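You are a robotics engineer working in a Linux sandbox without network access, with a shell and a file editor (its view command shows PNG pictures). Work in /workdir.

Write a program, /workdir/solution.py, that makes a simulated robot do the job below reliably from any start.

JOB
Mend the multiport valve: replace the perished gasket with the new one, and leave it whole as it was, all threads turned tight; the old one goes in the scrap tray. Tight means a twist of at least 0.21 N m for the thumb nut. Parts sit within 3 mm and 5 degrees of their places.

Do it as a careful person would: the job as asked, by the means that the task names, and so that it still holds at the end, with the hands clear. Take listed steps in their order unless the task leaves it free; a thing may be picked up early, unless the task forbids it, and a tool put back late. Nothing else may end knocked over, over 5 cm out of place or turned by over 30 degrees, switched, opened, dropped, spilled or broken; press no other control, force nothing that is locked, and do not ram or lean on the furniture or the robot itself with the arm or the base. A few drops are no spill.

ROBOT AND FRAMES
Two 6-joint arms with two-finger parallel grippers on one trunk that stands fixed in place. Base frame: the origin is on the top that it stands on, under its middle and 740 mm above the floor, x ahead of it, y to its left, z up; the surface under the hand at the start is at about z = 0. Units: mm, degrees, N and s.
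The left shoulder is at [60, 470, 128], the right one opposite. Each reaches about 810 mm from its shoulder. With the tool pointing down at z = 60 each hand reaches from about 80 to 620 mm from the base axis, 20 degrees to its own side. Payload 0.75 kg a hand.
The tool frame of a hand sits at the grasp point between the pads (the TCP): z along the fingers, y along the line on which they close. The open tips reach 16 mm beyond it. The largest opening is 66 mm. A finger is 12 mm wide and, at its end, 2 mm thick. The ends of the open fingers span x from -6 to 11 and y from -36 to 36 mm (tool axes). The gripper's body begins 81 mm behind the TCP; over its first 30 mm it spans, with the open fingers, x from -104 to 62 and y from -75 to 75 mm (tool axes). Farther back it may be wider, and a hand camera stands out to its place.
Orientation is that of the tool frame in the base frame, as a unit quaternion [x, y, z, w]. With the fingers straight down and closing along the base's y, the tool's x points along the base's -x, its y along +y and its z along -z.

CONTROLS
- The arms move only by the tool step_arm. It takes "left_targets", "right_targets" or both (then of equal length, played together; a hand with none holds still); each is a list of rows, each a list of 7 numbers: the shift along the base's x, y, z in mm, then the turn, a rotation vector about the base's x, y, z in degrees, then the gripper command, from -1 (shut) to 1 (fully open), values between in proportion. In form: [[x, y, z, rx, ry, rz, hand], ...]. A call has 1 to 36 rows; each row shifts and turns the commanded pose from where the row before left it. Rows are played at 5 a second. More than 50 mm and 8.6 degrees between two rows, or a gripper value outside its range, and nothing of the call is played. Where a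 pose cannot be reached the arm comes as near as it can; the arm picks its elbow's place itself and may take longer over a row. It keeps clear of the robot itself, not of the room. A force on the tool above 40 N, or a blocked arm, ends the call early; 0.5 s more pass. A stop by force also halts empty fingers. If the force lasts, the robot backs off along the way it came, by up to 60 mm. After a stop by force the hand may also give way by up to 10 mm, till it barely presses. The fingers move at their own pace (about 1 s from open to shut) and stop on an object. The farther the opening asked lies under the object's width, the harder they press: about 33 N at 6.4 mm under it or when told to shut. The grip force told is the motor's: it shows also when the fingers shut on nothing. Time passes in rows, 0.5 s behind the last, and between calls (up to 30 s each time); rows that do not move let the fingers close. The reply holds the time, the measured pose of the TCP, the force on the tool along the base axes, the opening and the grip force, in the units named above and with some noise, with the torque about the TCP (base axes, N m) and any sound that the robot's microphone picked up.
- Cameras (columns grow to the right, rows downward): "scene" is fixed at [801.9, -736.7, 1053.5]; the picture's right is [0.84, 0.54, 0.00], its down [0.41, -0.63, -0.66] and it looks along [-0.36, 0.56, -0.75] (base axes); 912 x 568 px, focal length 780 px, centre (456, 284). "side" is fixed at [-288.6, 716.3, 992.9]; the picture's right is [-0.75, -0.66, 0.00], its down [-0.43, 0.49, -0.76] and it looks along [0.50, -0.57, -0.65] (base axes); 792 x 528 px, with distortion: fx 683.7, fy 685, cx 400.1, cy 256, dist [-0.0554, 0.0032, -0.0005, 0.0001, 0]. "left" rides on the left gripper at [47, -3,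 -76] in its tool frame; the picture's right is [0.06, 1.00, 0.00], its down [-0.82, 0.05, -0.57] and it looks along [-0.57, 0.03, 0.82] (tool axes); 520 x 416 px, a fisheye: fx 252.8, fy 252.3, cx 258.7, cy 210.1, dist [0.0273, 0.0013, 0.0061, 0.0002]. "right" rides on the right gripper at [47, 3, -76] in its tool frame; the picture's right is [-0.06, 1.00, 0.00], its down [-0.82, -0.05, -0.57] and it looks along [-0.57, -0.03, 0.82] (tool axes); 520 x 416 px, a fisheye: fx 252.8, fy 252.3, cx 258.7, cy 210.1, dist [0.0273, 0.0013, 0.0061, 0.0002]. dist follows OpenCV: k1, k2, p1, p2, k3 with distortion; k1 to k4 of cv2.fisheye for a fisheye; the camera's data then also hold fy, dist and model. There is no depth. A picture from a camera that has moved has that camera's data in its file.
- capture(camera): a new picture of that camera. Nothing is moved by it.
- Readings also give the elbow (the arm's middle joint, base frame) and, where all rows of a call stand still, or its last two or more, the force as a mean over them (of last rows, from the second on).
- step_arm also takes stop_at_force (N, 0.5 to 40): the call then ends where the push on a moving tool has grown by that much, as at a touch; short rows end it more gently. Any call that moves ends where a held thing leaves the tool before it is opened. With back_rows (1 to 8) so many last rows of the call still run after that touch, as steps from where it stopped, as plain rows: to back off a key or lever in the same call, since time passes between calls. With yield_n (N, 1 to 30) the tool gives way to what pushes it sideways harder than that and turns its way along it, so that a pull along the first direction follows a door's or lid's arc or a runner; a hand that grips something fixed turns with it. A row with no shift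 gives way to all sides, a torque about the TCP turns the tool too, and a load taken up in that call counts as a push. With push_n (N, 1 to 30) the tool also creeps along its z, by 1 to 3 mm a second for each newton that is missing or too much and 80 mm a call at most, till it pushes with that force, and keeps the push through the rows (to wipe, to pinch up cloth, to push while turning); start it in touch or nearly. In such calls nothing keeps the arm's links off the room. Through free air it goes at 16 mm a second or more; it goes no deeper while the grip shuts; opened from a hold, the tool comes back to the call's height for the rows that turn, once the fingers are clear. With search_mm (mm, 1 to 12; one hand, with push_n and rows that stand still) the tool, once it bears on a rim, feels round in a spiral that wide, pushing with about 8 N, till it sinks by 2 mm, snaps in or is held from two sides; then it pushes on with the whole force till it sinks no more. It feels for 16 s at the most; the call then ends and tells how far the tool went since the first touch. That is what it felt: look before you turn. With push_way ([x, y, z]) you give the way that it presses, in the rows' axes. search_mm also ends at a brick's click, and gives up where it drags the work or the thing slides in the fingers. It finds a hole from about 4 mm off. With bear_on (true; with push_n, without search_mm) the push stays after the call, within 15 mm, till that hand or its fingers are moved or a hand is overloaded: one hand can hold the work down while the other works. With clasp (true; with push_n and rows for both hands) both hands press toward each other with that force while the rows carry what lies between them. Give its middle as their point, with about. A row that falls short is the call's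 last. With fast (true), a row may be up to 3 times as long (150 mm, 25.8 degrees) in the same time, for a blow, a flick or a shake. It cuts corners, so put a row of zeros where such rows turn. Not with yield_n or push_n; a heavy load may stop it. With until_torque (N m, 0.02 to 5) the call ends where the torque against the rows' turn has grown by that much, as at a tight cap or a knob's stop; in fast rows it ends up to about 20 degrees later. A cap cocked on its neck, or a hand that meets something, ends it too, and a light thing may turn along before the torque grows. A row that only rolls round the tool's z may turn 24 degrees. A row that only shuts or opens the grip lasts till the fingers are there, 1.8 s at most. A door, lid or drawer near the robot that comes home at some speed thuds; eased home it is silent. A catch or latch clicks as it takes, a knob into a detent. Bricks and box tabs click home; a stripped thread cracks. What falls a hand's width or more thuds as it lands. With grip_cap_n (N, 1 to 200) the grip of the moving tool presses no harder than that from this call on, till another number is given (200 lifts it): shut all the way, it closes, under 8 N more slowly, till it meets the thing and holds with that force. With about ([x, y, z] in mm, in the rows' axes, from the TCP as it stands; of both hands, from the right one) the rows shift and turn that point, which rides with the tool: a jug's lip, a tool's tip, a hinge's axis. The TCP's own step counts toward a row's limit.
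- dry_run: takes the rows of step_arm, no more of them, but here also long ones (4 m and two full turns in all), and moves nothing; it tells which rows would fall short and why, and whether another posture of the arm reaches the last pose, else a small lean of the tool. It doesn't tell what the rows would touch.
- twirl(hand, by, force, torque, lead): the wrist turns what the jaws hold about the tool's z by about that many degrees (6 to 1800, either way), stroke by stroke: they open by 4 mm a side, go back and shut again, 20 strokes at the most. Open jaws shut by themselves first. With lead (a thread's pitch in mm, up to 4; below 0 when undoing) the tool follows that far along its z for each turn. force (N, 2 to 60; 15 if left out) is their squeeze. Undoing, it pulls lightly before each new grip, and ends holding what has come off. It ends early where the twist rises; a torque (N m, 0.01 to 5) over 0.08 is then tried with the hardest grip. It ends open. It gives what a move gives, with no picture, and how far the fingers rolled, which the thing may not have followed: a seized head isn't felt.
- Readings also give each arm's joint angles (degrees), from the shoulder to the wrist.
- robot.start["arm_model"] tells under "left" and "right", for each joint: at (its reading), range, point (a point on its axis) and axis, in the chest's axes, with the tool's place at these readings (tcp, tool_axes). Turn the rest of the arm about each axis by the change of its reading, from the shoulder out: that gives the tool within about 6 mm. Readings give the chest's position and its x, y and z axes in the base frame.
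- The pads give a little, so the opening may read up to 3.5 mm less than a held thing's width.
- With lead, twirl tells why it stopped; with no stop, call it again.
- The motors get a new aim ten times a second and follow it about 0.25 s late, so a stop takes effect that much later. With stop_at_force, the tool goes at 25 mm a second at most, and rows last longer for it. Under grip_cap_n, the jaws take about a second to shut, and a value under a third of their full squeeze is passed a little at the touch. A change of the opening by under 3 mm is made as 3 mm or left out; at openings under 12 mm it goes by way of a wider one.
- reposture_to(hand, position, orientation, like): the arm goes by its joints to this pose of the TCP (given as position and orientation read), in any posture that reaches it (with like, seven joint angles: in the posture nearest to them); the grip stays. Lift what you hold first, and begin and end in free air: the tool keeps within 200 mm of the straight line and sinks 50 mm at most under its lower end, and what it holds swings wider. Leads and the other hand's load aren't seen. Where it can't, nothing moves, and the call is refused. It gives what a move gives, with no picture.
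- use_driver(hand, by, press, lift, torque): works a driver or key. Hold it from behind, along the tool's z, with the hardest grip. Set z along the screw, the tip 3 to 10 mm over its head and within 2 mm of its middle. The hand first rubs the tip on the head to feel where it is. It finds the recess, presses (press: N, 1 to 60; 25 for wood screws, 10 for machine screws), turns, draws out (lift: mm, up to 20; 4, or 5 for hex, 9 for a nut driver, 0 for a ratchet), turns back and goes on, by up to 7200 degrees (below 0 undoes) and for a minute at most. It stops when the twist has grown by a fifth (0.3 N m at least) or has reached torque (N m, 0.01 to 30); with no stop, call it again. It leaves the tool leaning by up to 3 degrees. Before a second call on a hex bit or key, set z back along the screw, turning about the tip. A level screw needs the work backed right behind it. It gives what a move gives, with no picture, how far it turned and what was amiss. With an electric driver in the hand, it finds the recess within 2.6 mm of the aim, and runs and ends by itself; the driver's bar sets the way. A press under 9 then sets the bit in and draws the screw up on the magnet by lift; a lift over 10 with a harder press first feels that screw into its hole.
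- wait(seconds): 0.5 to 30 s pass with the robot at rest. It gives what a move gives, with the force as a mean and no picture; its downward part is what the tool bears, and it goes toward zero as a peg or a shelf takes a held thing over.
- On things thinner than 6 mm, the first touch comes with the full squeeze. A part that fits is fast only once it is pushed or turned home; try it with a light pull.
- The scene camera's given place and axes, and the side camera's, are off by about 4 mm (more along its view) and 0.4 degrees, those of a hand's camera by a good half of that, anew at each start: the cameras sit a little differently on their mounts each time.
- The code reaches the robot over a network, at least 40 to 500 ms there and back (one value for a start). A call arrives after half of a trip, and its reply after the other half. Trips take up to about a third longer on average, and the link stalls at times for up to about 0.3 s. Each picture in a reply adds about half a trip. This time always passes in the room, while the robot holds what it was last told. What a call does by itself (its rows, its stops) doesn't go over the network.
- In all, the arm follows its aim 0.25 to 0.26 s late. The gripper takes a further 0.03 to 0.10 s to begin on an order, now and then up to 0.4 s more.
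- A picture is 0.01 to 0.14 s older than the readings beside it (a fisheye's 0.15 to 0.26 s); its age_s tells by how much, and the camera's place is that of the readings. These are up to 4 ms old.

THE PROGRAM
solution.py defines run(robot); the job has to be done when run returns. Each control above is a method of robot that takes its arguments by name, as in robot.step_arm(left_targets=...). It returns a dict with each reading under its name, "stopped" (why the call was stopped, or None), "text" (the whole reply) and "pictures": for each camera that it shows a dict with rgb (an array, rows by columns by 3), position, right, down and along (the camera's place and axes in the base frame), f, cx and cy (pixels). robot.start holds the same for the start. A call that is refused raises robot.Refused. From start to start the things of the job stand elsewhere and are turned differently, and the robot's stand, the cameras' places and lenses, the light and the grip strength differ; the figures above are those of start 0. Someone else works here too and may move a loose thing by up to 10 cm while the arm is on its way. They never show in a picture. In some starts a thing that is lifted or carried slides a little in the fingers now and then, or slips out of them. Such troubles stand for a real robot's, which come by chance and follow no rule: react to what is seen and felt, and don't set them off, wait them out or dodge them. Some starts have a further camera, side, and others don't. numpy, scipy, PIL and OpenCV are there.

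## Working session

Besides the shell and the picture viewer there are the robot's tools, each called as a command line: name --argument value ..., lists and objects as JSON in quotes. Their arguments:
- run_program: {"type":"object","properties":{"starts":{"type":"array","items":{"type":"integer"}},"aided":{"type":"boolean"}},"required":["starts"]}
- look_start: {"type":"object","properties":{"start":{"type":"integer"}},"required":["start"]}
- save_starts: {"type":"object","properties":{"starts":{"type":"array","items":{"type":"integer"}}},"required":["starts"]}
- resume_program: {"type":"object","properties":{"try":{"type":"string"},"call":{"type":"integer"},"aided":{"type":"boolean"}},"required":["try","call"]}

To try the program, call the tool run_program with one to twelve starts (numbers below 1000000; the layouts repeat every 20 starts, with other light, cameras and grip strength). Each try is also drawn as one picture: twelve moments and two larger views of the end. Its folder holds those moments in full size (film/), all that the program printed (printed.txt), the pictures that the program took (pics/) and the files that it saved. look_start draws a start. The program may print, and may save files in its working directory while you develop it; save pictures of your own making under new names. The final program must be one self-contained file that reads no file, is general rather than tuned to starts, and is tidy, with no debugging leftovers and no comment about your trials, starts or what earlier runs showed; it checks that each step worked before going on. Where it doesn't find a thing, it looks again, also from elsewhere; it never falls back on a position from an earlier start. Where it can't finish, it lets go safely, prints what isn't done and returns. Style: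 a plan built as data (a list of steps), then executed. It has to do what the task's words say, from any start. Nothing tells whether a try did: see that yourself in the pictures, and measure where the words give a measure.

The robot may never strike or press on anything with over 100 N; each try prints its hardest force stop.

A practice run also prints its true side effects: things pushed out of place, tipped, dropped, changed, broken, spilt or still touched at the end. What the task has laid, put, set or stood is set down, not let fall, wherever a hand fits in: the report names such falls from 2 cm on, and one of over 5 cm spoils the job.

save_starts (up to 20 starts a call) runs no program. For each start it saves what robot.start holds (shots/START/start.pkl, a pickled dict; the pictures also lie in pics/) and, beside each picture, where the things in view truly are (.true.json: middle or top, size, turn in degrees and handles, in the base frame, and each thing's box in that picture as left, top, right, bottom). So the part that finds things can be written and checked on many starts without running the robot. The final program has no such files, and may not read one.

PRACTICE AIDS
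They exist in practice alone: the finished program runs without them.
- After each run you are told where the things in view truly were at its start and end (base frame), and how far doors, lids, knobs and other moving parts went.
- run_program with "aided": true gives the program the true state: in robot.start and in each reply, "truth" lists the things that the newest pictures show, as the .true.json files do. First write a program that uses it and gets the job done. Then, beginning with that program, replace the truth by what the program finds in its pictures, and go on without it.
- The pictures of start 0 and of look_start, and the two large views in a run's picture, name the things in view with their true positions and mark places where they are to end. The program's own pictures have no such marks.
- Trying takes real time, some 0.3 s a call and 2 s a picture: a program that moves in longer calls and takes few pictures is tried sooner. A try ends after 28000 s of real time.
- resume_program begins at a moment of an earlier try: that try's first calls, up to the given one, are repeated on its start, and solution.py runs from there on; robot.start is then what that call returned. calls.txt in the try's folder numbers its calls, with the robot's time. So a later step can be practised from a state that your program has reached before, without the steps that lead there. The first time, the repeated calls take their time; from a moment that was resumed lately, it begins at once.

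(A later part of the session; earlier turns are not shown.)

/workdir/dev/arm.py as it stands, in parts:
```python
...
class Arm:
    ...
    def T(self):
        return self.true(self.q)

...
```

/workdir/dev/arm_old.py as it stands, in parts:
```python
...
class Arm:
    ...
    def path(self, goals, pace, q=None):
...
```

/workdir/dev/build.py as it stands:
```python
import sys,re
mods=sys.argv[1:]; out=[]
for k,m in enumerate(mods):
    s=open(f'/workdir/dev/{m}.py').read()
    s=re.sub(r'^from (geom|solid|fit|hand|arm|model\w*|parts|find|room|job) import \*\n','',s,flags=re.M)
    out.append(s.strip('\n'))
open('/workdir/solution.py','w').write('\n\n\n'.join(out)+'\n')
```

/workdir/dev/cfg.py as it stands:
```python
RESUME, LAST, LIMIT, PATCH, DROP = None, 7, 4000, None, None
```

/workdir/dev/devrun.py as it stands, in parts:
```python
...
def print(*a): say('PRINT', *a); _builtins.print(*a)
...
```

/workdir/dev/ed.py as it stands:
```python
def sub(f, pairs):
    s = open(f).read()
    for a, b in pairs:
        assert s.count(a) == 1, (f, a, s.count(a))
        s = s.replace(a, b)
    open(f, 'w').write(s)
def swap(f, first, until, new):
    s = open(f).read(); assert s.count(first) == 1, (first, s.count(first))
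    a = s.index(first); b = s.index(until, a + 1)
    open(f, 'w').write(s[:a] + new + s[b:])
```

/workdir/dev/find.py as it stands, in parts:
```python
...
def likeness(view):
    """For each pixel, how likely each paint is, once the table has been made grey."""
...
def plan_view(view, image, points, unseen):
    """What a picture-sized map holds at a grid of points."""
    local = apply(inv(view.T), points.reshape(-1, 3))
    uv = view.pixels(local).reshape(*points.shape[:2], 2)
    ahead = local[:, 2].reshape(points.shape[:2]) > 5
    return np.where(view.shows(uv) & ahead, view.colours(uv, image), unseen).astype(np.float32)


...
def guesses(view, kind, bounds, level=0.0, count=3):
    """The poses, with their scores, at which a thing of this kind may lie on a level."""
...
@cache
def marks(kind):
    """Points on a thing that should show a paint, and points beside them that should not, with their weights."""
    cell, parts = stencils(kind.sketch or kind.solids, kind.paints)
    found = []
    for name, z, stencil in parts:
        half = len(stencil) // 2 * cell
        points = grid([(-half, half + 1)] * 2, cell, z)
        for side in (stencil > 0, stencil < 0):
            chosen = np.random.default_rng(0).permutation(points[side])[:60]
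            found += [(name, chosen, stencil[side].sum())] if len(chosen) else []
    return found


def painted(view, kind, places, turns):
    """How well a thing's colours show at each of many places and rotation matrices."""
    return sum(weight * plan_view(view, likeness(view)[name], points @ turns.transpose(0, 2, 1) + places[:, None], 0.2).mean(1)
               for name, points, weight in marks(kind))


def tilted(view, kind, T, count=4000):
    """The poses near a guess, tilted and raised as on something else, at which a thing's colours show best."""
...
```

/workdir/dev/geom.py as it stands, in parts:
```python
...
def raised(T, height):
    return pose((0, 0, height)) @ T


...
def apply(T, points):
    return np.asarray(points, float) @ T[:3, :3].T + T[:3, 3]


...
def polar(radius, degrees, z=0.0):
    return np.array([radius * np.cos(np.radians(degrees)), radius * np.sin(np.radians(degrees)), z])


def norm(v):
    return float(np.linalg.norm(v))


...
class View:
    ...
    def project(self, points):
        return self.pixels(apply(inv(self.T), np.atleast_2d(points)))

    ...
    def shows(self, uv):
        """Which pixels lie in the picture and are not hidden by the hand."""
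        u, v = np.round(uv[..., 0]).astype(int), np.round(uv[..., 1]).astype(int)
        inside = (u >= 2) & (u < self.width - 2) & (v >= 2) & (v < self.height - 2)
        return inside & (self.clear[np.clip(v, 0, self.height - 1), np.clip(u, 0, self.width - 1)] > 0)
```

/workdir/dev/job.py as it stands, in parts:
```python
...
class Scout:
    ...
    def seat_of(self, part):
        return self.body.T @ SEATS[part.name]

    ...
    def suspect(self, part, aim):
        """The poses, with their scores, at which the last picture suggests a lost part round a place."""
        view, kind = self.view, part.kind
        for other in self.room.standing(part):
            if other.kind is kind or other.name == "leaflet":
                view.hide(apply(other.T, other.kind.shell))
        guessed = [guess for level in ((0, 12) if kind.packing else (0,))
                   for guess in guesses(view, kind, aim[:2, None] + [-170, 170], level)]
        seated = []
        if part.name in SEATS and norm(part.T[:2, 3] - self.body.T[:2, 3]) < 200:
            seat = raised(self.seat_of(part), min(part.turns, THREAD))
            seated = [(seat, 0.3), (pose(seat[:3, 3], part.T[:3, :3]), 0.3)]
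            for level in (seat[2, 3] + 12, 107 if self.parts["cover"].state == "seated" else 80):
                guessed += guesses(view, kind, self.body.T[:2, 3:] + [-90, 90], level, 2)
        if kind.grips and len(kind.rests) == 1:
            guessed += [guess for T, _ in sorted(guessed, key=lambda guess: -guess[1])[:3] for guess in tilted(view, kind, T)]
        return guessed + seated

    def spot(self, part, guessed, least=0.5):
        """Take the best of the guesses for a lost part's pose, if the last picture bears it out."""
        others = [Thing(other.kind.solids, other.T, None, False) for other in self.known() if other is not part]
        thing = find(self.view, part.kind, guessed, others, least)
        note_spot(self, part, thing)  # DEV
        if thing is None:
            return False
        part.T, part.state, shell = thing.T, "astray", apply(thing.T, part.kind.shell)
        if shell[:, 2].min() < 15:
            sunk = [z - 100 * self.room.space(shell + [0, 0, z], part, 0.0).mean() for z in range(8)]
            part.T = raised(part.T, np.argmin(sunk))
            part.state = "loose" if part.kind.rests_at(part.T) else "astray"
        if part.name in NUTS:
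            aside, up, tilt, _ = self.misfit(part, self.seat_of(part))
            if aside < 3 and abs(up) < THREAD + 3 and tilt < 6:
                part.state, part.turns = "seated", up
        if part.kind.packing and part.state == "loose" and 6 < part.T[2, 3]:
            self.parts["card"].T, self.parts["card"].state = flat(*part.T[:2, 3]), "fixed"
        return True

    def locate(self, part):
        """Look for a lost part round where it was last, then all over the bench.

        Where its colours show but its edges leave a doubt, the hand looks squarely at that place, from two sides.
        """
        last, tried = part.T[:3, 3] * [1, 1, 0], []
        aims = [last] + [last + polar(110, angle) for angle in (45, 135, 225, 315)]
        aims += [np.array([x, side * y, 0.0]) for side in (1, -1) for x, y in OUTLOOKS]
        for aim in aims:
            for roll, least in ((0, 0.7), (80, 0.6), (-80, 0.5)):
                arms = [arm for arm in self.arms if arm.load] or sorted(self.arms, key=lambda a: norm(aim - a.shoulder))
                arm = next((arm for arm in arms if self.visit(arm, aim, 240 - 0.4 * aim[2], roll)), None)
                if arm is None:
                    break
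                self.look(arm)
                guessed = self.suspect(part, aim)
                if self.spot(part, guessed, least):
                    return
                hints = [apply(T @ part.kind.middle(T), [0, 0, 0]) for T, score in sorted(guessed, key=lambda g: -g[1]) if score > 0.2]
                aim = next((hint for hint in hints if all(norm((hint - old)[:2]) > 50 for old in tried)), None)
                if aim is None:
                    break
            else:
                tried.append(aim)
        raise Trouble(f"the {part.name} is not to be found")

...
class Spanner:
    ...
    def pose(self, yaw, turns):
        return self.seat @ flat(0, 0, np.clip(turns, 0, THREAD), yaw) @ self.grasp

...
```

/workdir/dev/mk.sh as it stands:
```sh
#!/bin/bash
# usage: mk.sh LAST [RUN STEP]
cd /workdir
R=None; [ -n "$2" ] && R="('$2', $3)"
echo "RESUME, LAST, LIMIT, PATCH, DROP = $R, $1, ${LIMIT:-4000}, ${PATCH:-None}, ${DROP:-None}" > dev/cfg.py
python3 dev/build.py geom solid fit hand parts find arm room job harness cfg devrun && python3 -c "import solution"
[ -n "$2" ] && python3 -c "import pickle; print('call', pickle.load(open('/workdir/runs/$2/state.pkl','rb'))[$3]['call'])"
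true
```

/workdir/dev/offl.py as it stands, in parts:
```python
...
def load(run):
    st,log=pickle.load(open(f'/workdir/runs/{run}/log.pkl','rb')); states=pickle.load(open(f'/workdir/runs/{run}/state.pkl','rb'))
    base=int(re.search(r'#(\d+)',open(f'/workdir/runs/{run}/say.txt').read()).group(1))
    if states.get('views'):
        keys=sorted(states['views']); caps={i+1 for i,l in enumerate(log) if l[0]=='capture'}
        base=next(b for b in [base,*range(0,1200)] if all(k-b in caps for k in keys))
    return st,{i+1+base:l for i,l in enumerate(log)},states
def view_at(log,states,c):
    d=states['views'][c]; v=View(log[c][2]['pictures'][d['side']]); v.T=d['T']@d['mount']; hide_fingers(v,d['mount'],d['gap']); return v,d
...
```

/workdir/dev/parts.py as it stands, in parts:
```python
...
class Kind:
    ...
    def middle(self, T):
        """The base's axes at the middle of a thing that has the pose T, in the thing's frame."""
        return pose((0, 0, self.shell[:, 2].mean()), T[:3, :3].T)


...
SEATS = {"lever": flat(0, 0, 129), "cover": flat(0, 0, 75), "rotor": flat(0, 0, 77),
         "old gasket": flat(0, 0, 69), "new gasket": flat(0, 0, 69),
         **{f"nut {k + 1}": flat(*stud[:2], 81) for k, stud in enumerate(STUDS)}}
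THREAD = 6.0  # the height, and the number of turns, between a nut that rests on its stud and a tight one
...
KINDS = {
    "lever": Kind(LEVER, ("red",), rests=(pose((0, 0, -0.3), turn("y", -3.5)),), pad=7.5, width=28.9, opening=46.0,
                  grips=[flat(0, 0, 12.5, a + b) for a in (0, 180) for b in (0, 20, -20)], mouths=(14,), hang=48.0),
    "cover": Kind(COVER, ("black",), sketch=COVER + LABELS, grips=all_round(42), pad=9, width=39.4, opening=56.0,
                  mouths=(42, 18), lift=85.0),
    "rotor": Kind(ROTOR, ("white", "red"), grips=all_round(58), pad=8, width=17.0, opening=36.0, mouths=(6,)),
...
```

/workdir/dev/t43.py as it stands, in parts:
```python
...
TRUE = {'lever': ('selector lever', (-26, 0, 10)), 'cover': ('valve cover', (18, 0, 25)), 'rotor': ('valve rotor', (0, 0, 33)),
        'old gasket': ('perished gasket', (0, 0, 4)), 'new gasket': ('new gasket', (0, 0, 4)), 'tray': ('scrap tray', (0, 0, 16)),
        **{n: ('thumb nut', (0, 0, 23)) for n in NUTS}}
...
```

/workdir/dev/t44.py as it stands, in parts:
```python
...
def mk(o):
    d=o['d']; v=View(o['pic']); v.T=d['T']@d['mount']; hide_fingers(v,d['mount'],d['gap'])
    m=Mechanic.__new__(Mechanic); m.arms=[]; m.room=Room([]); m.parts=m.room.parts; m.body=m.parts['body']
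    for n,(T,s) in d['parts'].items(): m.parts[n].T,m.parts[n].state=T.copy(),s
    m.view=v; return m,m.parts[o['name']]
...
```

```bash
cd /workdir/dev; export OMP_NUM_THREADS=1; cat > t50.py <<'E'
from t44 import *
def one(o):
    m,p=mk(o); v=m.view
    seat=raised(m.seat_of(p),min(p.turns,THREAD)); c=np.array(o['truth']['centre'],float)+o['off']
    if not v.shows(v.project(seat[:3,3]))[0]: return None
    s=painted(v,p.kind,seat[None,:3,3],seat[None,:3,:3])[0]
    return p.name[:3], f"{norm(c-apply(seat,TRUE[p.name][1])):.0f}:{s:.2f}"
if __name__=='__main__':
    from multiprocessing import Pool
    cs=[o for o in pickle.load(open('/tmp/c43.pkl','rb')) if o['name'] in SEATS]
    r=[x for x in Pool(2).map(one,cs,1) if x]
    for k in sorted({x[0] for x in r}): print(k,' '.join(x[1] for x in r if x[0]==k))
E
time python3 t50.py; sed -n 20,50p sim_look.py; cat offl.py
```

```text
cov 38:0.22 38:0.24 38:0.10 38:0.15 175:-0.02 175:-0.06 0:0.66 564:-0.04 305:-0.02 305:-0.01 305:-0.03 250:-0.10 250:-0.02 250:0.00 250:-0.01 221:0.01 221:-0.01 221:-0.03 221:-0.00 221:-0.02 40:0.31 40:0.10 40:0.06 40:0.21 40:0.23
lev 152:-0.11 152:-0.20 152:0.01 170:-0.02 298:-0.12 298:-0.05 298:0.01 298:-0.05 291:-0.06 291:-0.02 352:0.02 307:-0.03 376:0.02
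new 1:0.59 20:0.09
nut 91:-0.00 193:-0.00 204:0.00 230:0.01 181:0.00 303:-0.00 182:-0.00 152:-0.06 247:0.00 125:0.00
old 330:0.01 0:0.24 277:0.07 121:-0.01 121:-0.04 121:-0.04 203:0.14 203:0.08 197:0.12 197:0.12 197:0.11 27:0.19 27:0.19 27:0.20 27:0.15
rot 13:0.42 11:0.43 169:-0.04 320:-0.09
    m.room.floor.bare,m.room.floor.paper=(x.astype(np.float32) for x in S['floor'])
    for n,(T,s) in d['parts'].items(): m.parts[n].T,m.parts[n].state=T.copy(),s
    a=next(a for a in m.arms if a.side==d['side']); a.T,a.mount,a.gap,a._v=d['T'],d['mount'],d['gap'],v
    if d['load']: a.load=m.parts[d['load']]; a.hold=inv(a.T)@a.load.T; a.grasp=inv(a.hold)
    m.busy=a
    return m,a
if __name__=='__main__':
    for arg in sys.argv[1:]:
        run,cs=arg.split(':')
        for c in cs.split(','):
            m,a=setup(run,int(c)); LOG.clear(); t=time.time(); seen=m.look(a)
            print(run,c,a.load and a.load.name,'seen',a.load in seen,a.load and f'swing {a.swing:.0f} tilt {tilt_of(a.load.T):.0f}',f'{time.time()-t:.1f}s',LOG)
            if a.load and abs(a.swing)>14:
                t=time.time(); poses=m.room.draw(a); print('   draw',[(T[:3,3].round(0).tolist(),round(180-tilt_of(T))) for T in poses[::-6][::-1]],f'{time.time()-t:.1f}s')
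from t22 import *
from room import *
import re
np.set_printoptions(suppress=True, precision=1, linewidth=200)
def load(run):
    st,log=pickle.load(open(f'/workdir/runs/{run}/log.pkl','rb')); states=pickle.load(open(f'/workdir/runs/{run}/state.pkl','rb'))
    base=int(re.search(r'#(\d+)',open(f'/workdir/runs/{run}/say.txt').read()).group(1))
    if states.get('views'):
        keys=sorted(states['views']); caps={i+1 for i,l in enumerate(log) if l[0]=='capture'}
        base=next(b for b in [base,*range(0,1200)] if all(k-b in caps for k in keys))
    return st,{i+1+base:l for i,l in enumerate(log)},states
def view_at(log,states,c):
    d=states['views'][c]; v=View(log[c][2]['pictures'][d['side']]); v.T=d['T']@d['mount']; hide_fingers(v,d['mount'],d['gap']); return v,d
def old_views(run):
    st,log,states=load(run); S=states[1]; arms={}
    for ad in S['arms']:
        a=Arm.__new__(Arm); a.__dict__.update(ad); arms[a.side]=a
    out={}
    for c,(n,k,r) in log.items():
        if 'left_position' in r:
            for a in arms.values(): a.read(r)
        elif k['camera'] in arms:
            a=arms[k['camera']]; v=View(r['pictures'][a.side]); v.T=a.T@a.mount; hide_fingers(v,a.mount,a.gap); out[c]=v
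    return out,S
real	0m7.636s
user	0m11.646s
sys	0m2.400s
```

```bash
cd /workdir/dev; export OMP_NUM_THREADS=1; ls -d ../runs/03[5-8]* | tr '\n' ' '; cat > t51.py <<'E'
from sim_look import *
import glob, os
def one(run):
    try: st,log,states=load(run)
    except Exception as e: return []
    out=[]
    for c,d in states['views'].items():
        P=d['parts']
        if P['rotor'][1]!='loose' or P['cover'][1]!='loose' or P['new gasket'][1] in('seated',): continue
        s=P['old gasket'][1]
        if s not in('seated','loose'): continue
        v,_=view_at(log,states,c); seat=P['body'][0]@SEATS['old gasket']
        pts=apply(seat,[polar(50,a) for a in range(0,360,30)])
        if v.shows(v.project(pts)).mean()<0.8 or d['load']: continue
        out.append((s,run,c,painted(v,KINDS['old gasket'],seat[None,:3,3],seat[None,:3,:3])[0],norm(v.T[:3,3]-seat[:3,3])))
    return out
if __name__=='__main__':
    from multiprocessing import Pool
    runs=[os.path.basename(r) for r in sorted(glob.glob('/workdir/runs/03[4-8]_*')) if os.path.exists(r+'/state.pkl')]
    r=sum(Pool(2).map(one,runs,1),[])
    for k in ('seated','loose'): print(k,' '.join(f'{x[3]:.2f}@{x[4]:.0f}' for x in sorted(r,key=lambda x:x[3]) if x[0]==k))
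E
time python3 t51.py
```

```text
../runs/035_start22 ../runs/036_start22 ../runs/037_start40 ../runs/037_start41 ../runs/037_start42 ../runs/037_start43 ../runs/037_start44 ../runs/037_start47 ../runs/037_start48 ../runs/037_start49 ../runs/037_start51 ../runs/037_start53 ../runs/037_start55 ../runs/037_start59 ../runs/038_start0 ../runs/038_start1 ../runs/038_start11 ../runs/038_start13 ../runs/038_start15 ../runs/038_start18 ../runs/038_start2 ../runs/038_start3 ../runs/038_start4 ../runs/038_start6 ../runs/038_start7 ../runs/038_start9 seated 0.21@139 0.23@138 0.23@145 0.24@147 0.25@380 0.25@149 0.25@144 0.26@144 0.29@140 0.30@139
loose -0.17@138 -0.15@134 -0.15@135 -0.13@251 -0.13@135 0.12@259
real	0m6.718s
user	0m5.876s
sys	0m2.452s
```

```bash
cd /workdir/dev; export OMP_NUM_THREADS=1; python3 - <<'E'
from ed import *
swap('job.py','        seated = []\n','    def spot(self','''        if part.name in SEATS and norm(part.T[:2, 3] - self.body.T[:2, 3]) < 200:
            seat = raised(self.seat_of(part), min(part.turns, THREAD))
            turns = np.array([seat[:3, :3], part.T[:3, :3]])
            guessed += zip((pose(seat[:3, 3], R) for R in turns), painted(view, kind, seat[None, :3, 3], turns))
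            for level in (seat[2, 3] + 12, 107 if self.parts["cover"].state == "seated" else 80):
                guessed += guesses(view, kind, self.body.T[:2, 3:] + [-90, 90], level, 2)
        if kind.grips and len(kind.rests) == 1:
            guessed += [guess for T, _ in best_first(guessed)[:3] for guess in tilted(view, kind, T)]
        return best_first(guessed)

''')
sub('job.py',[('''hints = [apply(T @ part.kind.middle(T), [0, 0, 0]) for T, score in sorted(guessed, key=lambda g: -g[1]) if score > 0.2]''','''hints = [(T @ part.kind.middle(T))[:3, 3] for T, score in guessed if score > 0.2]''')])
sub('find.py',[('''@cache
def marks''','''def best_first(guessed):
    return sorted(guessed, key=lambda guess: -guess[1])


@cache
def marks'''),
('''    return sum(weight * plan_view(view, likeness(view)[name], points @ turns.transpose(0, 2, 1) + places[:, None], 0.2).mean(1)
               for name, points, weight in marks(kind))''','''    maps, turns = likeness(view), turns.transpose(0, 2, 1)
    return sum(weight * plan_view(view, maps[name], points @ turns + places[:, None], 0.2).mean(1)
               for name, points, weight in marks(kind))''')])
E
sed -n '/def suspect/,/def spot/p' job.py; time python3 t47.py True
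```

```text
    def suspect(self, part, aim):
        """The poses, with their scores, at which the last picture suggests a lost part round a place."""
        view, kind = self.view, part.kind
        for other in self.room.standing(part):
            if other.kind is kind or other.name == "leaflet":
                view.hide(apply(other.T, other.kind.shell))
        guessed = [guess for level in ((0, 12) if kind.packing else (0,))
                   for guess in guesses(view, kind, aim[:2, None] + [-170, 170], level)]
        if part.name in SEATS and norm(part.T[:2, 3] - self.body.T[:2, 3]) < 200:
            seat = raised(self.seat_of(part), min(part.turns, THREAD))
            turns = np.array([seat[:3, :3], part.T[:3, :3]])
            guessed += zip((pose(seat[:3, 3], R) for R in turns), painted(view, kind, seat[None, :3, 3], turns))
            for level in (seat[2, 3] + 12, 107 if self.parts["cover"].state == "seated" else 80):
                guessed += guesses(view, kind, self.body.T[:2, 3:] + [-90, 90], level, 2)
        if kind.grips and len(kind.rests) == 1:
            guessed += [guess for T, _ in best_first(guessed)[:3] for guess in tilted(view, kind, T)]
        return best_first(guessed)

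    def spot(self, part, guessed, least=0.5):
good 69 26:1:232 nut 3 t91 26/0.79 s0.53 e5,-10 z13 l | 26:15:384 cover t0 148/0.79 s0.72 e1,0 z0 l | 26:6:479 nut 2 t180 41/0.93 s0.43 e1,-0 z46 l | 30:10:678 old g t0 66/0.89 s0.31 e4,0 z5 l | 30:16:408 nut 1 t90 24/0.71 s0.65 e2,0 z14 l | 30:16:433 nut 1 t90 42/0.80 s0.72 e4,-0 z14 l | 30:18:565 nut 3 t0 20/0.95 s0.68 e2,0 z-0 l | 30:18:567 nut 3 t0 29/0.94 s0.68 e1,0 z-0 l | 37:44:374 cover t0 102/0.76 s0.53 e6,0 z-0 l | 37:47:349 rotor t0 57/0.94 s0.39 e1,0 z-1 l | 37:48:313 old g t0 120/0.80 s0.27 e2,3 z70 a | 37:49:276 cover t0 144/0.83 s0.69 e3,0 z-0 l | 37:51:330 rotor t0 100/0.87 s0.63 e2,0 z2 l | 37:55:477 nut 2 t90 47/0.95 s0.66 e2,-0 z14 l | 38:0:255 cover t0 151/0.80 s0.73 e2,0 z-0 l | 38:0:341 new g t0 171/0.82 s0.80 e2,1 z71 a | 38:0:397 rotor t9 100/0.97 s0.67 e2,-0 z83 a | 38:0:444 cover t35 87/0.79 s0.44 e1,0 z94 a | 38:1:181 nut 2 t90 38/0.84 s0.73 e2,-8 z9 l | 38:1:185 nut 2 t90 29/0.71 s0.75 e3,-9 z9 l | 38:1:208 nut 2 t81 34/0.79 s0.79 e2,1 z9 l | 38:1:344 cover t0 134/0.82 s0.75 e2,0 z-2 l | 38:1:377 rotor t9 123/0.96 s0.67 e1,-0 z84 a | 38:1:415 old g t0 138/0.90 s0.41 e2,0 z5 l | 38:11:245 cover t0 123/0.80 s0.59 e1,0 z-1 l | 38:11:309 old g t157 209/0.84 s0.44 e2,-0 z24 a | 38:11:313 old g t157 155/0.75 s0.41 e2,-0 z24 a | 38:11:317 old g t157 152/0.77 s0.37 e2,-0 z24 a | 38:13:102 nut 1 t90 36/0.80 s0.69 e2,-0 z14 l | 38:13:125 nut 1 t81 25/0.60 s0.76 e3,0 z9 l | 38:13:279 nut 3 t90 41/0.79 s0.72 e2,-0 z14 l | 38:13:301 nut 3 t90 37/0.70 s0.73 e2,-0 z14 l | 38:13:360 cover t4 128/0.62 s0.76 e2,-0 z18 a | 38:13:362 cover t4 154/0.65 s0.55 e2,-0 z18 a | 38:15:246 cover t0 154/0.84 s0.65 e0,0 z75 a | 38:15:262 cover t0 146/0.79 s0.69 e2,0 z2 l | 38:15:288 cover t0 130/0.90 s0.33 e1,0 z1 l | 38:15:308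 cover t0 183/0.92 s0.40 e1,1 z1 l | 38:15:324 old g t24 184/0.81 s0.47 e2,0 z22 a | 38:15:326 old g t24 182/0.77 s0.44 e2,-0 z22 a | 38:15:328 old g t24 185/0.76 s0.43 e4,-0 z21 a | 38:15:330 old g t24 147/0.82 s0.49 e5,-2 z20 a | 38:15:332 old g t24 175/0.84 s0.48 e5,-2 z20 a | 38:18:258 nut 1 t180 23/0.88 s0.40 e1,-0 z46 l | 38:18:260 lever t0 23/0.60 s0.51 e2,4 z-0 l | 38:3:178 nut 2 t180 38/0.94 s0.43 e1,-0 z46 l | 38:4:257 cover t12 93/0.59 s0.67 e1,-0 z24 a | 38:6:247 cover t0 132/0.83 s0.64 e2,0 z-0 l | 38:6:316 old g t28 178/0.79 s0.49 e2,2 z28 a | 38:6:318 old g t28 208/0.67 s0.47 e2,-0 z26 a | 38:6:320 old g t28 198/0.75 s0.39 e3,-0 z26 a | 38:6:322 old g t28 123/0.89 s0.46 e4,-2 z25 a | 38:6:324 old g t28 117/0.80 s0.35 e5,0 z26 a | 38:7:256 cover t0 174/0.85 s0.66 e2,0 z1 l | 38:7:314 old g t0 138/0.73 s0.18 e2,0 z73 a | 38:7:316 old g t0 164/0.70 s0.17 e3,1 z72 a | 38:7:318 old g t0 169/0.72 s0.26 e3,1 z72 a | 38:7:320 old g t0 180/0.76 s0.22 e2,0 z73 a | 38:7:365 new g t0 228/0.92 s0.83 e4,0 z71 a | 38:7:422 lever t4 52/1.00 s0.75 e1,-1 z-0 l | 38:7:422 rotor t0 71/0.79 s0.67 e2,0 z-1 l | 38:7:482 cover t39 138/0.85 s0.60 e1,-1 z94 a | 38:9:277 cover t0 137/0.90 s0.25 e2,1 z1 l | 38:9:354 old g t37 132/0.71 s0.37 e6,-0 z25 a | 38:9:356 old g t37 176/0.78 s0.41 e5,-0 z26 a | 38:9:358 old g t37 175/0.76 s0.47 e5,-1 z26 a | 38:9:360 old g t37 114/0.73 s0.32 e6,0 z25 a | 40:74:51 lever t4 34/0.80 s0.80 e2,-1 z-1 l | 40:74:53 lever t4 32/1.00 s0.56 e1,-0 z-0 l
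bad 13 38:0:52 lever t90 23/0.56 s0.72 e4,-86 z-0 l | 38:0:54 lever t90 35/0.75 s0.85 e14,-64 z13 a | 38:0:56 lever t90 34/0.69 s0.77 e4,-86 z-0 l | 38:0:446 cover t35 35/0.59 s0.50 e67,9 z49 a | 38:13:47 lever t10 50/0.94 s0.80 e9,4 z7 a | 38:15:288 rotor t5 57/0.52 s0.58 e9,-5 z-1 l | 38:18:258 cover t176 121/0.62 s0.65 e35,-168 z37 a | 38:2:271 cover t176 75/0.61 s0.54 e23,-149 z34 a | 38:2:273 cover t176 129/0.83 s0.58 e42,-173 z42 a | 38:2:277 cover t176 134/0.68 s0.64 e43,-174 z43 a | 38:2:279 cover t176 88/0.56 s0.55 e24,-143 z23 a | 38:3:48 lever t179 48/0.97 s0.82 e3,-176 z-1 l | 38:3:52 lever t179 45/0.93 s0.77 e2,-175 z-1 l
none 37 38:0:50 lever t90 h0.77/32 | 38:0:441 cover t35 h0.58/49 | 38:0:449 cover t35 h0.52/5 | 38:0:451 cover t35 h0.51/45 | 38:13:356 nut 1 t4 h-0.00/152 | 38:13:356 cover t4 h0.44/35 | 38:13:358 cover t4 h0.36/84 | 38:13:362 nut 1 t4 h0.08/73 | 38:13:364 nut 1 t4 h-0.00/152 | 38:13:364 cover t4 h0.47/30 | 38:13:376 nut 1 t4 h0.09/168 | 38:13:378 nut 1 t4 h-0.00/152 | 38:18:256 lever t0 h0.74/20 | 38:18:256 cover t176 h0.57/27 | 38:18:258 lever t0 h0.37/117 | 38:18:260 cover t176 h0.51/40 | 38:18:262 cover t176 h0.44/24 | 38:18:264 lever t0 h0.56/24 | 38:18:264 cover t176 h0.57/34 | 38:18:310 lever t0 h0.38/125 | 38:2:271 lever t1 h0.24/205 | 38:2:273 lever t1 h0.29/150 | 38:2:277 lever t1 h0.28/159 | 38:2:279 lever t1 h0.42/53 | 38:2:281 lever t1 h0.75/38 | 38:2:281 cover t176 h0.59/44 | 38:4:251 cover t12 h0.34/196 | 38:4:253 cover t12 h0.56/48 | 38:4:255 cover t12 h0.24/118 | 38:4:259 cover t12 h0.25/127 | 38:7:473 cover t39 h0.61/7 | 38:7:475 cover t39 h0.43/18 | 38:7:477 cover t39 h0.46/87 | 38:7:480 cover t39 h0.55/31 | 38:9:275 cover t0 h0.42/67 | 38:9:362 old g t37 h0.25/128 | 40:74:49 lever t4 h0.76/25
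real	4m11.378s
user	6m53.316s
sys	0m27.066s
```

```bash
cd /workdir; DROP="{'cover':.5,'rotor':.4,'lever':.3,'old gasket':.5,'new gasket':.5,'nut':.08}" dev/mk.sh 99; cat dev/cfg.py
```

```text
RESUME, LAST, LIMIT, PATCH, DROP = None, 99, 4000, None, {'cover':.5,'rotor':.4,'lever':.3,'old gasket':.5,'new gasket':.5,'nut':.08}
```

run_program --starts '[76,77,78,79,80,81,82,83,84,85,86,87]' --aided true

```text
start 76: the program ran to its end; ended at 1048 s after 405 calls; force stops 0; side effects: valve cover is still touched; picture: runs/041_start76/film.png
truly, at the start (base frame, mm): new gasket middle [389.0, 191.0, 16.0], turned -75.0 degrees; valve cover middle [258.0, -50.0, 100.0], turned -90.0 degrees; thumb nut middle [324.0, -50.0, 104.0], turned -90.0 degrees; thumb nut middle [205.0, 26.0, 104.0], turned -90.0 degrees; thumb nut middle [204.0, -126.0, 104.0], turned -90.0 degrees; selector lever middle [214.0, -50.0, 139.0], turned -90.0 degrees; valve scrap top [243.0, -305.0, 4.0], turned -102.0 degrees; scrap tray middle [243.0, -305.0, 16.0], turned -102.0 degrees; packing card middle [389.0, 191.0, 6.0], turned -85.0 degrees; leaflet middle [596.0, -26.0, 133.0], turned -94.0 degrees
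truly, at the end (base frame, mm): new gasket middle [239.0, -49.0, 73.0], turned -90.0 degrees; valve rotor middle [239.0, -50.0, 110.0], turned -90.0 degrees; valve cover middle [60.0, 84.0, 27.0], turned -43.0 degrees; thumb nut middle [408.0, -150.0, 23.0], turned -117.0 degrees; thumb nut middle [226.0, 131.0, 23.0], turned -89.0 degrees; thumb nut middle [366.0, -190.0, 23.0], turned -130.0 degrees; selector lever middle [415.0, -366.0, 10.0], turned 91.0 degrees; perished gasket middle [243.0, -305.0, 8.0], turned -120.0 degrees; valve scrap top [243.0, -305.0, 4.0], turned -102.0 degrees; scrap tray middle [243.0, -305.0, 16.0], turned -102.0 degrees; packing card middle [389.0, 192.0, 6.0], turned -85.0 degrees
park lever: injected
fit_in cover: injected
fit_in cover: the fingers missed the cover
fit_in cover: the fingers missed the cover
fit_in cover: no grasp takes the cover to its place
fit_in cover: no grasp takes the cover to its place
Not done from step 13

start 77: the program ran to its end; ended at 1675 s after 635 calls; force stops 0; side effects: none; picture: runs/041_start77/film.png
truly, at the start (base frame, mm): new gasket middle [300.0, 174.0, 16.0], turned -72.0 degrees; valve cover middle [208.0, 0.0, 100.0], turned -90.0 degrees; thumb nut middle [274.0, 0.0, 104.0], turned -90.0 degrees; thumb nut middle [155.0, 76.0, 104.0], turned -90.0 degrees; thumb nut middle [154.0, -76.0, 104.0], turned -90.0 degrees; selector lever middle [164.0, 0.0, 139.0], turned -90.0 degrees; valve scrap top [237.0, -224.0, 4.0], turned -100.0 degrees; packing card middle [300.0, 174.0, 6.0], turned -82.0 degrees; scrap tray middle [237.0, -224.0, 16.0], turned -100.0 degrees; leaflet middle [542.0, 66.0, 133.0], turned -92.0 degrees
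truly, at the end (base frame, mm): new gasket middle [190.0, -1.0, 73.0], turned -90.0 degrees; valve cover middle [209.0, 0.0, 100.0], turned -90.0 degrees; thumb nut middle [274.0, 0.0, 104.0], turned -145.0 degrees; thumb nut middle [155.0, 76.0, 104.0], turned -170.0 degrees; thumb nut middle [154.0, -76.0, 104.0], turned -54.0 degrees; selector lever middle [165.0, 0.0, 139.0], turned -90.0 degrees; perished gasket middle [236.0, -225.0, 8.0], turned -134.0 degrees; valve scrap top [238.0, -224.0, 4.0], turned -100.0 degrees; scrap tray middle [238.0, -224.0, 16.0], turned -100.0 degrees; packing card middle [300.0, 174.0, 6.0], turned -82.0 degrees
reached the end #635 t=1674 real 1113

start 78: the program ran to its end; ended at 832 s after 285 calls; force stops 0; side effects: none; picture: runs/041_start78/film.png
truly, at the start (base frame, mm): new gasket middle [249.0, 257.0, 16.0], turned -44.0 degrees; valve cover middle [308.0, 0.0, 100.0], turned -90.0 degrees; thumb nut middle [374.0, 0.0, 104.0], turned -90.0 degrees; thumb nut middle [255.0, 76.0, 104.0], turned -90.0 degrees; thumb nut middle [254.0, -76.0, 104.0], turned -90.0 degrees; selector lever middle [264.0, 0.0, 139.0], turned -90.0 degrees; valve scrap top [303.0, -222.0, 4.0], turned -70.0 degrees; scrap tray middle [303.0, -222.0, 16.0], turned -70.0 degrees; packing card middle [249.0, 257.0, 6.0], turned -54.0 degrees; leaflet middle [629.0, 18.0, 133.0], turned -92.0 degrees
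truly, at the end (base frame, mm): new gasket middle [223.0, 275.0, 16.0], turned -31.0 degrees; valve rotor middle [290.0, 1.0, 110.0], turned -90.0 degrees; valve cover middle [331.0, 236.0, 25.0], turned -10.0 degrees; thumb nut middle [434.0, 134.0, 23.0], turned -88.0 degrees; thumb nut middle [166.0, 145.0, 23.0], turned -133.0 degrees; thumb nut middle [450.0, -154.0, 23.0], turned -128.0 degrees; selector lever middle [378.0, 193.0, 9.0], turned -93.0 degrees; perished gasket middle [290.0, 0.0, 73.0], turned -90.0 degrees; valve scrap top [303.0, -222.0, 4.0], turned -70.0 degrees; packing card middle [228.0, 272.0, 6.0], turned -44.0 degrees; scrap tray middle [303.0, -222.0, 16.0], turned -70.0 degrees
park cover: injected
park cover: the fingers missed the cover
park cover: the fingers missed the cover
park cover: the fingers missed the cover
park cover: the fingers missed the cover
Not done from step 8

start 79: the program ran to its end; ended at 1771 s after 653 calls; force stops 0; side effects: none; picture: runs/041_start79/film.png
truly, at the start (base frame, mm): new gasket middle [395.0, 296.0, 16.0], turned -80.0 degrees; valve cover middle [258.0, 50.0, 100.0], turned -90.0 degrees; thumb nut middle [324.0, 50.0, 104.0], turned -90.0 degrees; thumb nut middle [205.0, 126.0, 104.0], turned -90.0 degrees; thumb nut middle [204.0, -26.0, 104.0], turned -90.0 degrees; selector lever middle [215.0, 50.0, 139.0], turned -90.0 degrees; valve scrap top [297.0, -265.0, 4.0], turned -86.0 degrees; scrap tray middle [297.0, -265.0, 16.0], turned -86.0 degrees; leaflet middle [585.0, -35.0, 133.0], turned -94.0 degrees; packing card middle [395.0, 296.0, 6.0], turned -90.0 degrees
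truly, at the end (base frame, mm): new gasket middle [240.0, 49.0, 73.0], turned 54.0 degrees; valve cover middle [258.0, 50.0, 100.0], turned -90.0 degrees; thumb nut middle [324.0, 50.0, 104.0], turned -130.0 degrees; thumb nut middle [205.0, 126.0, 104.0], turned -127.0 degrees; thumb nut middle [204.0, -26.0, 104.0], turned -116.0 degrees; selector lever middle [214.0, 50.0, 139.0], turned -90.0 degrees; perished gasket middle [298.0, -266.0, 8.0], turned -90.0 degrees; valve scrap top [298.0, -264.0, 4.0], turned -86.0 degrees; packing card middle [395.0, 297.0, 6.0], turned -90.0 degrees; scrap tray middle [298.0, -264.0, 16.0], turned -86.0 degrees
park lever: injected
park nut 1: injected
fit_in new gasket: injected
reached the end #653 t=1771 real 1158

start 80: the program ran to its end; ended at 180 s after 63 calls; force stops 0; side effects: none; picture: runs/041_start80/film.png
truly, at the start (base frame, mm): new gasket middle [360.0, 193.0, 16.0], turned -106.0 degrees; valve cover middle [308.0, 0.0, 100.0], turned -90.0 degrees; thumb nut middle [374.0, 0.0, 104.0], turned -90.0 degrees; thumb nut middle [255.0, 76.0, 104.0], turned -90.0 degrees; thumb nut middle [254.0, -76.0, 104.0], turned -90.0 degrees; selector lever middle [264.0, 0.0, 139.0], turned -90.0 degrees; valve scrap top [392.0, -216.0, 4.0], turned -117.0 degrees; packing card middle [360.0, 193.0, 6.0], turned -116.0 degrees; scrap tray middle [392.0, -216.0, 16.0], turned -117.0 degrees; leaflet middle [622.0, 90.0, 133.0], turned -93.0 degrees
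truly, at the end (base frame, mm): new gasket middle [360.0, 193.0, 16.0], turned -105.0 degrees; valve rotor middle [290.0, 0.0, 110.0], turned -90.0 degrees; valve cover middle [308.0, 0.0, 100.0], turned -90.0 degrees; thumb nut middle [374.0, 0.0, 104.0], turned -90.0 degrees; thumb nut middle [255.0, 76.0, 104.0], turned -90.0 degrees; thumb nut middle [254.0, -76.0, 104.0], turned -90.0 degrees; selector lever middle [359.0, 117.0, 14.0], turned 14.0 degrees; valve scrap top [392.0, -216.0, 4.0], turned -117.0 degrees; scrap tray middle [392.0, -216.0, 16.0], turned -117.0 degrees; packing card middle [360.0, 193.0, 6.0], turned -115.0 degrees
park lever: injected
park lever: no grasp takes the lever to its place
park lever: no grasp takes the lever to its place
park lever: no grasp takes the lever to its place
park lever: no grasp takes the lever to its place
Not done from step 1

start 81: the program ran to its end; ended at 2185 s after 753 calls; force stops 0; side effects: none; picture: runs/041_start81/film.png
truly, at the start (base frame, mm): new gasket middle [211.0, 283.0, 16.0], turned -119.0 degrees; valve cover middle [158.0, 50.0, 100.0], turned -90.0 degrees; thumb nut middle [224.0, 50.0, 104.0], turned -90.0 degrees; thumb nut middle [105.0, 126.0, 104.0], turned -90.0 degrees; thumb nut middle [105.0, -26.0, 104.0], turned -90.0 degrees; selector lever middle [114.0, 50.0, 139.0], turned -90.0 degrees; valve scrap top [129.0, -236.0, 4.0], turned -128.0 degrees; packing card middle [211.0, 283.0, 6.0], turned -129.0 degrees; leaflet middle [465.0, 65.0, 133.0], turned -96.0 degrees; scrap tray middle [129.0, -236.0, 16.0], turned -128.0 degrees
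truly, at the end (base frame, mm): new gasket middle [140.0, 50.0, 73.0], turned -89.0 degrees; valve cover middle [158.0, 50.0, 100.0], turned -90.0 degrees; thumb nut middle [224.0, 50.0, 104.0], turned -149.0 degrees; thumb nut middle [104.0, 126.0, 104.0], turned 123.0 degrees; thumb nut middle [104.0, -26.0, 104.0], turned 66.0 degrees; selector lever middle [115.0, 51.0, 139.0], turned -91.0 degrees; perished gasket middle [129.0, -238.0, 8.0], turned -15.0 degrees; valve scrap top [129.0, -236.0, 4.0], turned -128.0 degrees; packing card middle [211.0, 283.0, 6.0], turned -129.0 degrees; scrap tray middle [129.0, -236.0, 16.0], turned -128.0 degrees
park rotor: injected
fit_in rotor: injected
fit_in cover: stopped in row 7 (left hand): the held thing left the tool; the commanded pose is now the measured one
fit_in nut 2: injected
reached the end #753 t=2185 real 1422

start 82: the program ran to its end; ended at 2306 s after 939 calls; force stops 0; side effects: none; picture: runs/041_start82/film.png
truly, at the start (base frame, mm): new gasket middle [142.0, 255.0, 16.0], turned -100.0 degrees; valve cover middle [158.0, 0.0, 100.0], turned -90.0 degrees; thumb nut middle [224.0, 0.0, 104.0], turned -90.0 degrees; thumb nut middle [105.0, 76.0, 104.0], turned -90.0 degrees; thumb nut middle [105.0, -76.0, 104.0], turned -90.0 degrees; selector lever middle [114.0, 0.0, 139.0], turned -90.0 degrees; valve scrap top [131.0, -189.0, 4.0], turned -88.0 degrees; leaflet middle [496.0, -25.0, 133.0], turned -87.0 degrees; scrap tray middle [131.0, -189.0, 16.0], turned -88.0 degrees; packing card middle [142.0, 255.0, 6.0], turned -110.0 degrees
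truly, at the end (base frame, mm): new gasket middle [141.0, -1.0, 73.0], turned 126.0 degrees; valve rotor middle [140.0, 0.0, 110.0], turned -90.0 degrees; valve cover middle [158.0, 1.0, 100.0], turned -90.0 degrees; thumb nut middle [224.0, 0.0, 104.0], turned -137.0 degrees; thumb nut middle [105.0, 76.0, 104.0], turned -140.0 degrees; thumb nut middle [105.0, -76.0, 104.0], turned 5.0 degrees; selector lever middle [292.0, 236.0, 12.0], turned -55.0 degrees; perished gasket middle [132.0, -188.0, 8.0], turned -30.0 degrees; valve scrap top [132.0, -188.0, 4.0], turned -88.0 degrees; packing card middle [165.0, 311.0, 6.0], turned -108.0 degrees; scrap tray middle [132.0, -188.0, 16.0], turned -88.0 degrees
park nut 2: injected
park cover: injected
park rotor: no free way for the left arm
fit_in new gasket: injected
fit_in nut 2: injected
fit_in nut 3: injected
fit_in lever: injected
fit_in lever: the fingers missed the lever
fit_in lever: the fingers missed the lever
fit_in lever: the fingers missed the lever
fit_in lever: the fingers missed the lever
Not done from step 21

start 83: the program ran to its end; ended at 2014 s after 737 calls; force stops 0; side effects: none; picture: runs/041_start83/film.png
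truly, at the start (base frame, mm): new gasket middle [348.0, 163.0, 16.0], turned -47.0 degrees; valve cover middle [258.0, 0.0, 100.0], turned -90.0 degrees; thumb nut middle [324.0, 0.0, 104.0], turned -90.0 degrees; thumb nut middle [205.0, 76.0, 104.0], turned -90.0 degrees; thumb nut middle [204.0, -76.0, 104.0], turned -90.0 degrees; selector lever middle [214.0, 0.0, 139.0], turned -90.0 degrees; valve scrap top [236.0, -319.0, 4.0], turned -56.0 degrees; packing card middle [348.0, 163.0, 6.0], turned -57.0 degrees; scrap tray middle [236.0, -319.0, 16.0], turned -56.0 degrees; leaflet middle [596.0, -19.0, 133.0], turned -83.0 degrees
truly, at the end (base frame, mm): new gasket middle [240.0, 1.0, 73.0], turned -18.0 degrees; valve rotor middle [240.0, 0.0, 110.0], turned -90.0 degrees; valve cover middle [259.0, -1.0, 100.0], turned -90.0 degrees; thumb nut middle [324.0, 0.0, 104.0], turned -131.0 degrees; thumb nut middle [205.0, 76.0, 104.0], turned -170.0 degrees; thumb nut middle [204.0, -76.0, 104.0], turned -4.0 degrees; selector lever middle [215.0, 0.0, 139.0], turned -90.0 degrees; perished gasket middle [234.0, -323.0, 8.0], turned 138.0 degrees; valve scrap top [235.0, -321.0, 4.0], turned -56.0 degrees; scrap tray middle [235.0, -321.0, 16.0], turned -56.0 degrees; packing card middle [348.0, 163.0, 6.0], turned -57.0 degrees
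park nut 3: injected
park nut 3: the right hand cannot reach [ 174. -159.   23.]
park cover: injected
scrap old gasket: injected
fit_in cover: injected
reached the end #737 t=2014 real 1295

start 84: the program ran to its end; ended at 921 s after 300 calls; force stops 0; side effects: valve gasket old was dropped, not set down; picture: runs/041_start84/film.png
truly, at the start (base frame, mm): new gasket middle [188.0, 271.0, 16.0], turned -81.0 degrees; valve cover middle [208.0, 0.0, 100.0], turned -90.0 degrees; thumb nut middle [274.0, 0.0, 104.0], turned -90.0 degrees; thumb nut middle [155.0, 76.0, 104.0], turned -90.0 degrees; thumb nut middle [154.0, -76.0, 104.0], turned -90.0 degrees; selector lever middle [164.0, 0.0, 139.0], turned -90.0 degrees; valve scrap top [169.0, -233.0, 4.0], turned -129.0 degrees; leaflet middle [516.0, 87.0, 133.0], turned -108.0 degrees; packing card middle [188.0, 271.0, 6.0], turned -91.0 degrees; scrap tray middle [169.0, -233.0, 16.0], turned -129.0 degrees
truly, at the end (base frame, mm): new gasket middle [188.0, 271.0, 16.0], turned -81.0 degrees; valve rotor middle [361.0, 249.0, 33.0], turned -45.0 degrees; valve cover middle [453.0, -422.0, 25.0], turned -180.0 degrees; thumb nut middle [293.0, -171.0, 23.0], turned -151.0 degrees; thumb nut middle [279.0, 162.0, 23.0], turned -144.0 degrees; thumb nut middle [301.0, -328.0, 23.0], turned -30.0 degrees; selector lever middle [381.0, -239.0, 9.0], turned -89.0 degrees; perished gasket middle [257.0, -155.0, 40.0], turned 145.0 degrees; valve scrap top [169.0, -233.0, 4.0], turned -129.0 degrees; packing card middle [188.0, 271.0, 6.0], turned -91.0 degrees; scrap tray middle [169.0, -233.0, 16.0], turned -129.0 degrees
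park cover: injected
scrap old gasket: injected
scrap old gasket: no grasp takes the old gasket to its place
scrap old gasket: no grasp takes the old gasket to its place
scrap old gasket: no grasp takes the old gasket to its place
scrap old gasket: no grasp takes the old gasket to its place
Not done from step 10

start 85: the program ran to its end; ended at 2654 s after 1075 calls; force stops 0; side effects: none; picture: runs/041_start85/film.png
truly, at the start (base frame, mm): new gasket middle [173.0, 269.0, 16.0], turned -66.0 degrees; valve cover middle [158.0, 50.0, 100.0], turned -90.0 degrees; thumb nut middle [224.0, 50.0, 104.0], turned -90.0 degrees; thumb nut middle [105.0, 126.0, 104.0], turned -90.0 degrees; thumb nut middle [105.0, -26.0, 104.0], turned -90.0 degrees; selector lever middle [114.0, 50.0, 139.0], turned -90.0 degrees; valve scrap top [176.0, -177.0, 4.0], turned -101.0 degrees; packing card middle [173.0, 269.0, 6.0], turned -76.0 degrees; leaflet middle [466.0, 21.0, 133.0], turned -88.0 degrees; scrap tray middle [176.0, -177.0, 16.0], turned -101.0 degrees
truly, at the end (base frame, mm): new gasket middle [140.0, 49.0, 73.0], turned 54.0 degrees; valve rotor middle [140.0, 50.0, 110.0], turned -89.0 degrees; valve cover middle [158.0, 50.0, 100.0], turned -90.0 degrees; thumb nut middle [224.0, 50.0, 104.0], turned 67.0 degrees; thumb nut middle [104.0, 126.0, 104.0], turned 178.0 degrees; thumb nut middle [104.0, -26.0, 104.0], turned -137.0 degrees; selector lever middle [306.0, 387.0, 10.0], turned 73.0 degrees; perished gasket middle [174.0, -178.0, 8.0], turned -15.0 degrees; valve scrap top [176.0, -177.0, 4.0], turned -101.0 degrees; packing card middle [173.0, 269.0, 6.0], turned -76.0 degrees; scrap tray middle [176.0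, -177.0, 16.0], turned -101.0 degrees
park lever: injected
fit_in new gasket: injected
fit_in rotor: injected
fit_in cover: injected
fit_in lever: injected
fit_in lever: the lever does not go in
fit_in lever: the lever has swung in the fingers
fit_in lever: the lever does not go in
fit_in lever: the lever has swung in the fingers
Not done from step 21

start 86: the program ran to its end; ended at 1921 s after 756 calls; force stops 0; side effects: valve gasket old was dropped, not set down; picture: runs/041_start86/film.png
truly, at the start (base frame, mm): new gasket middle [330.0, 341.0, 16.0], turned -100.0 degrees; valve cover middle [258.0, 50.0, 100.0], turned -90.0 degrees; thumb nut middle [324.0, 50.0, 104.0], turned -90.0 degrees; thumb nut middle [205.0, 126.0, 104.0], turned -90.0 degrees; thumb nut middle [204.0, -26.0, 104.0], turned -90.0 degrees; selector lever middle [215.0, 50.0, 139.0], turned -90.0 degrees; valve scrap top [200.0, -208.0, 4.0], turned -123.0 degrees; packing card middle [330.0, 341.0, 6.0], turned -110.0 degrees; scrap tray middle [200.0, -208.0, 16.0], turned -123.0 degrees; leaflet middle [572.0, -4.0, 133.0], turned -91.0 degrees
truly, at the end (base frame, mm): new gasket middle [240.0, 51.0, 73.0], turned -19.0 degrees; valve rotor middle [240.0, 50.0, 110.0], turned -91.0 degrees; valve cover middle [257.0, 49.0, 100.0], turned -90.0 degrees; thumb nut middle [324.0, 50.0, 104.0], turned -121.0 degrees; thumb nut middle [205.0, 126.0, 104.0], turned -141.0 degrees; thumb nut middle [204.0, -26.0, 104.0], turned -127.0 degrees; selector lever middle [136.0, 84.0, 13.0], turned 114.0 degrees; perished gasket middle [200.0, -210.0, 8.0], turned -60.0 degrees; valve scrap top [201.0, -207.0, 4.0], turned -123.0 degrees;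 packing card middle [330.0, 341.0, 6.0], turned -110.0 degrees; scrap tray middle [201.0, -207.0, 16.0], turned -123.0 degrees
park lever: injected
scrap old gasket: injected
fit_in new gasket: injected
fit_in cover: stopped in row 10 (left hand): the held thing left the tool; the commanded pose is now the measured one
fit_in cover: injected
fit_in lever: the lever does not go in
fit_in lever: injected
fit_in lever: no grasp takes the lever to its place
fit_in lever: no grasp takes the lever to its place
fit_in lever: no grasp takes the lever to its place
Not done from step 21

start 87: the program ran to its end; ended at 1822 s after 652 calls; force stops 0; side effects: none; picture: runs/041_start87/film.png
truly, at the start (base frame, mm): new gasket middle [352.0, 239.0, 16.0], turned -65.0 degrees; valve cover middle [308.0, 0.0, 100.0], turned -90.0 degrees; thumb nut middle [374.0, 0.0, 104.0], turned -90.0 degrees; thumb nut middle [255.0, 76.0, 104.0], turned -90.0 degrees; thumb nut middle [254.0, -76.0, 104.0], turned -90.0 degrees; selector lever middle [264.0, 0.0, 139.0], turned -90.0 degrees; valve scrap top [303.0, -261.0, 4.0], turned -80.0 degrees; scrap tray middle [303.0, -261.0, 16.0], turned -80.0 degrees; packing card middle [352.0, 239.0, 6.0], turned -75.0 degrees; leaflet middle [603.0, 103.0, 133.0], turned -83.0 degrees
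truly, at the end (base frame, mm): new gasket middle [290.0, -1.0, 73.0], turned -90.0 degrees; valve rotor middle [290.0, 0.0, 110.0], turned -91.0 degrees; valve cover middle [308.0, 0.0, 100.0], turned -90.0 degrees; thumb nut middle [374.0, 0.0, 104.0], turned -92.0 degrees; thumb nut middle [255.0, 76.0, 104.0], turned 116.0 degrees; thumb nut middle [254.0, -76.0, 104.0], turned -132.0 degrees; selector lever middle [264.0, 0.0, 139.0], turned -90.0 degrees; perished gasket middle [303.0, -262.0, 8.0], turned -90.0 degrees; valve scrap top [305.0, -260.0, 4.0], turned -80.0 degrees; scrap tray middle [305.0, -260.0, 16.0], turned -80.0 degrees; packing card middle [351.0, 238.0, 6.0], turned -75.0 degrees
park nut 1: injected
fit_in rotor: injected
reached the end #652 t=1822 real 1181
```

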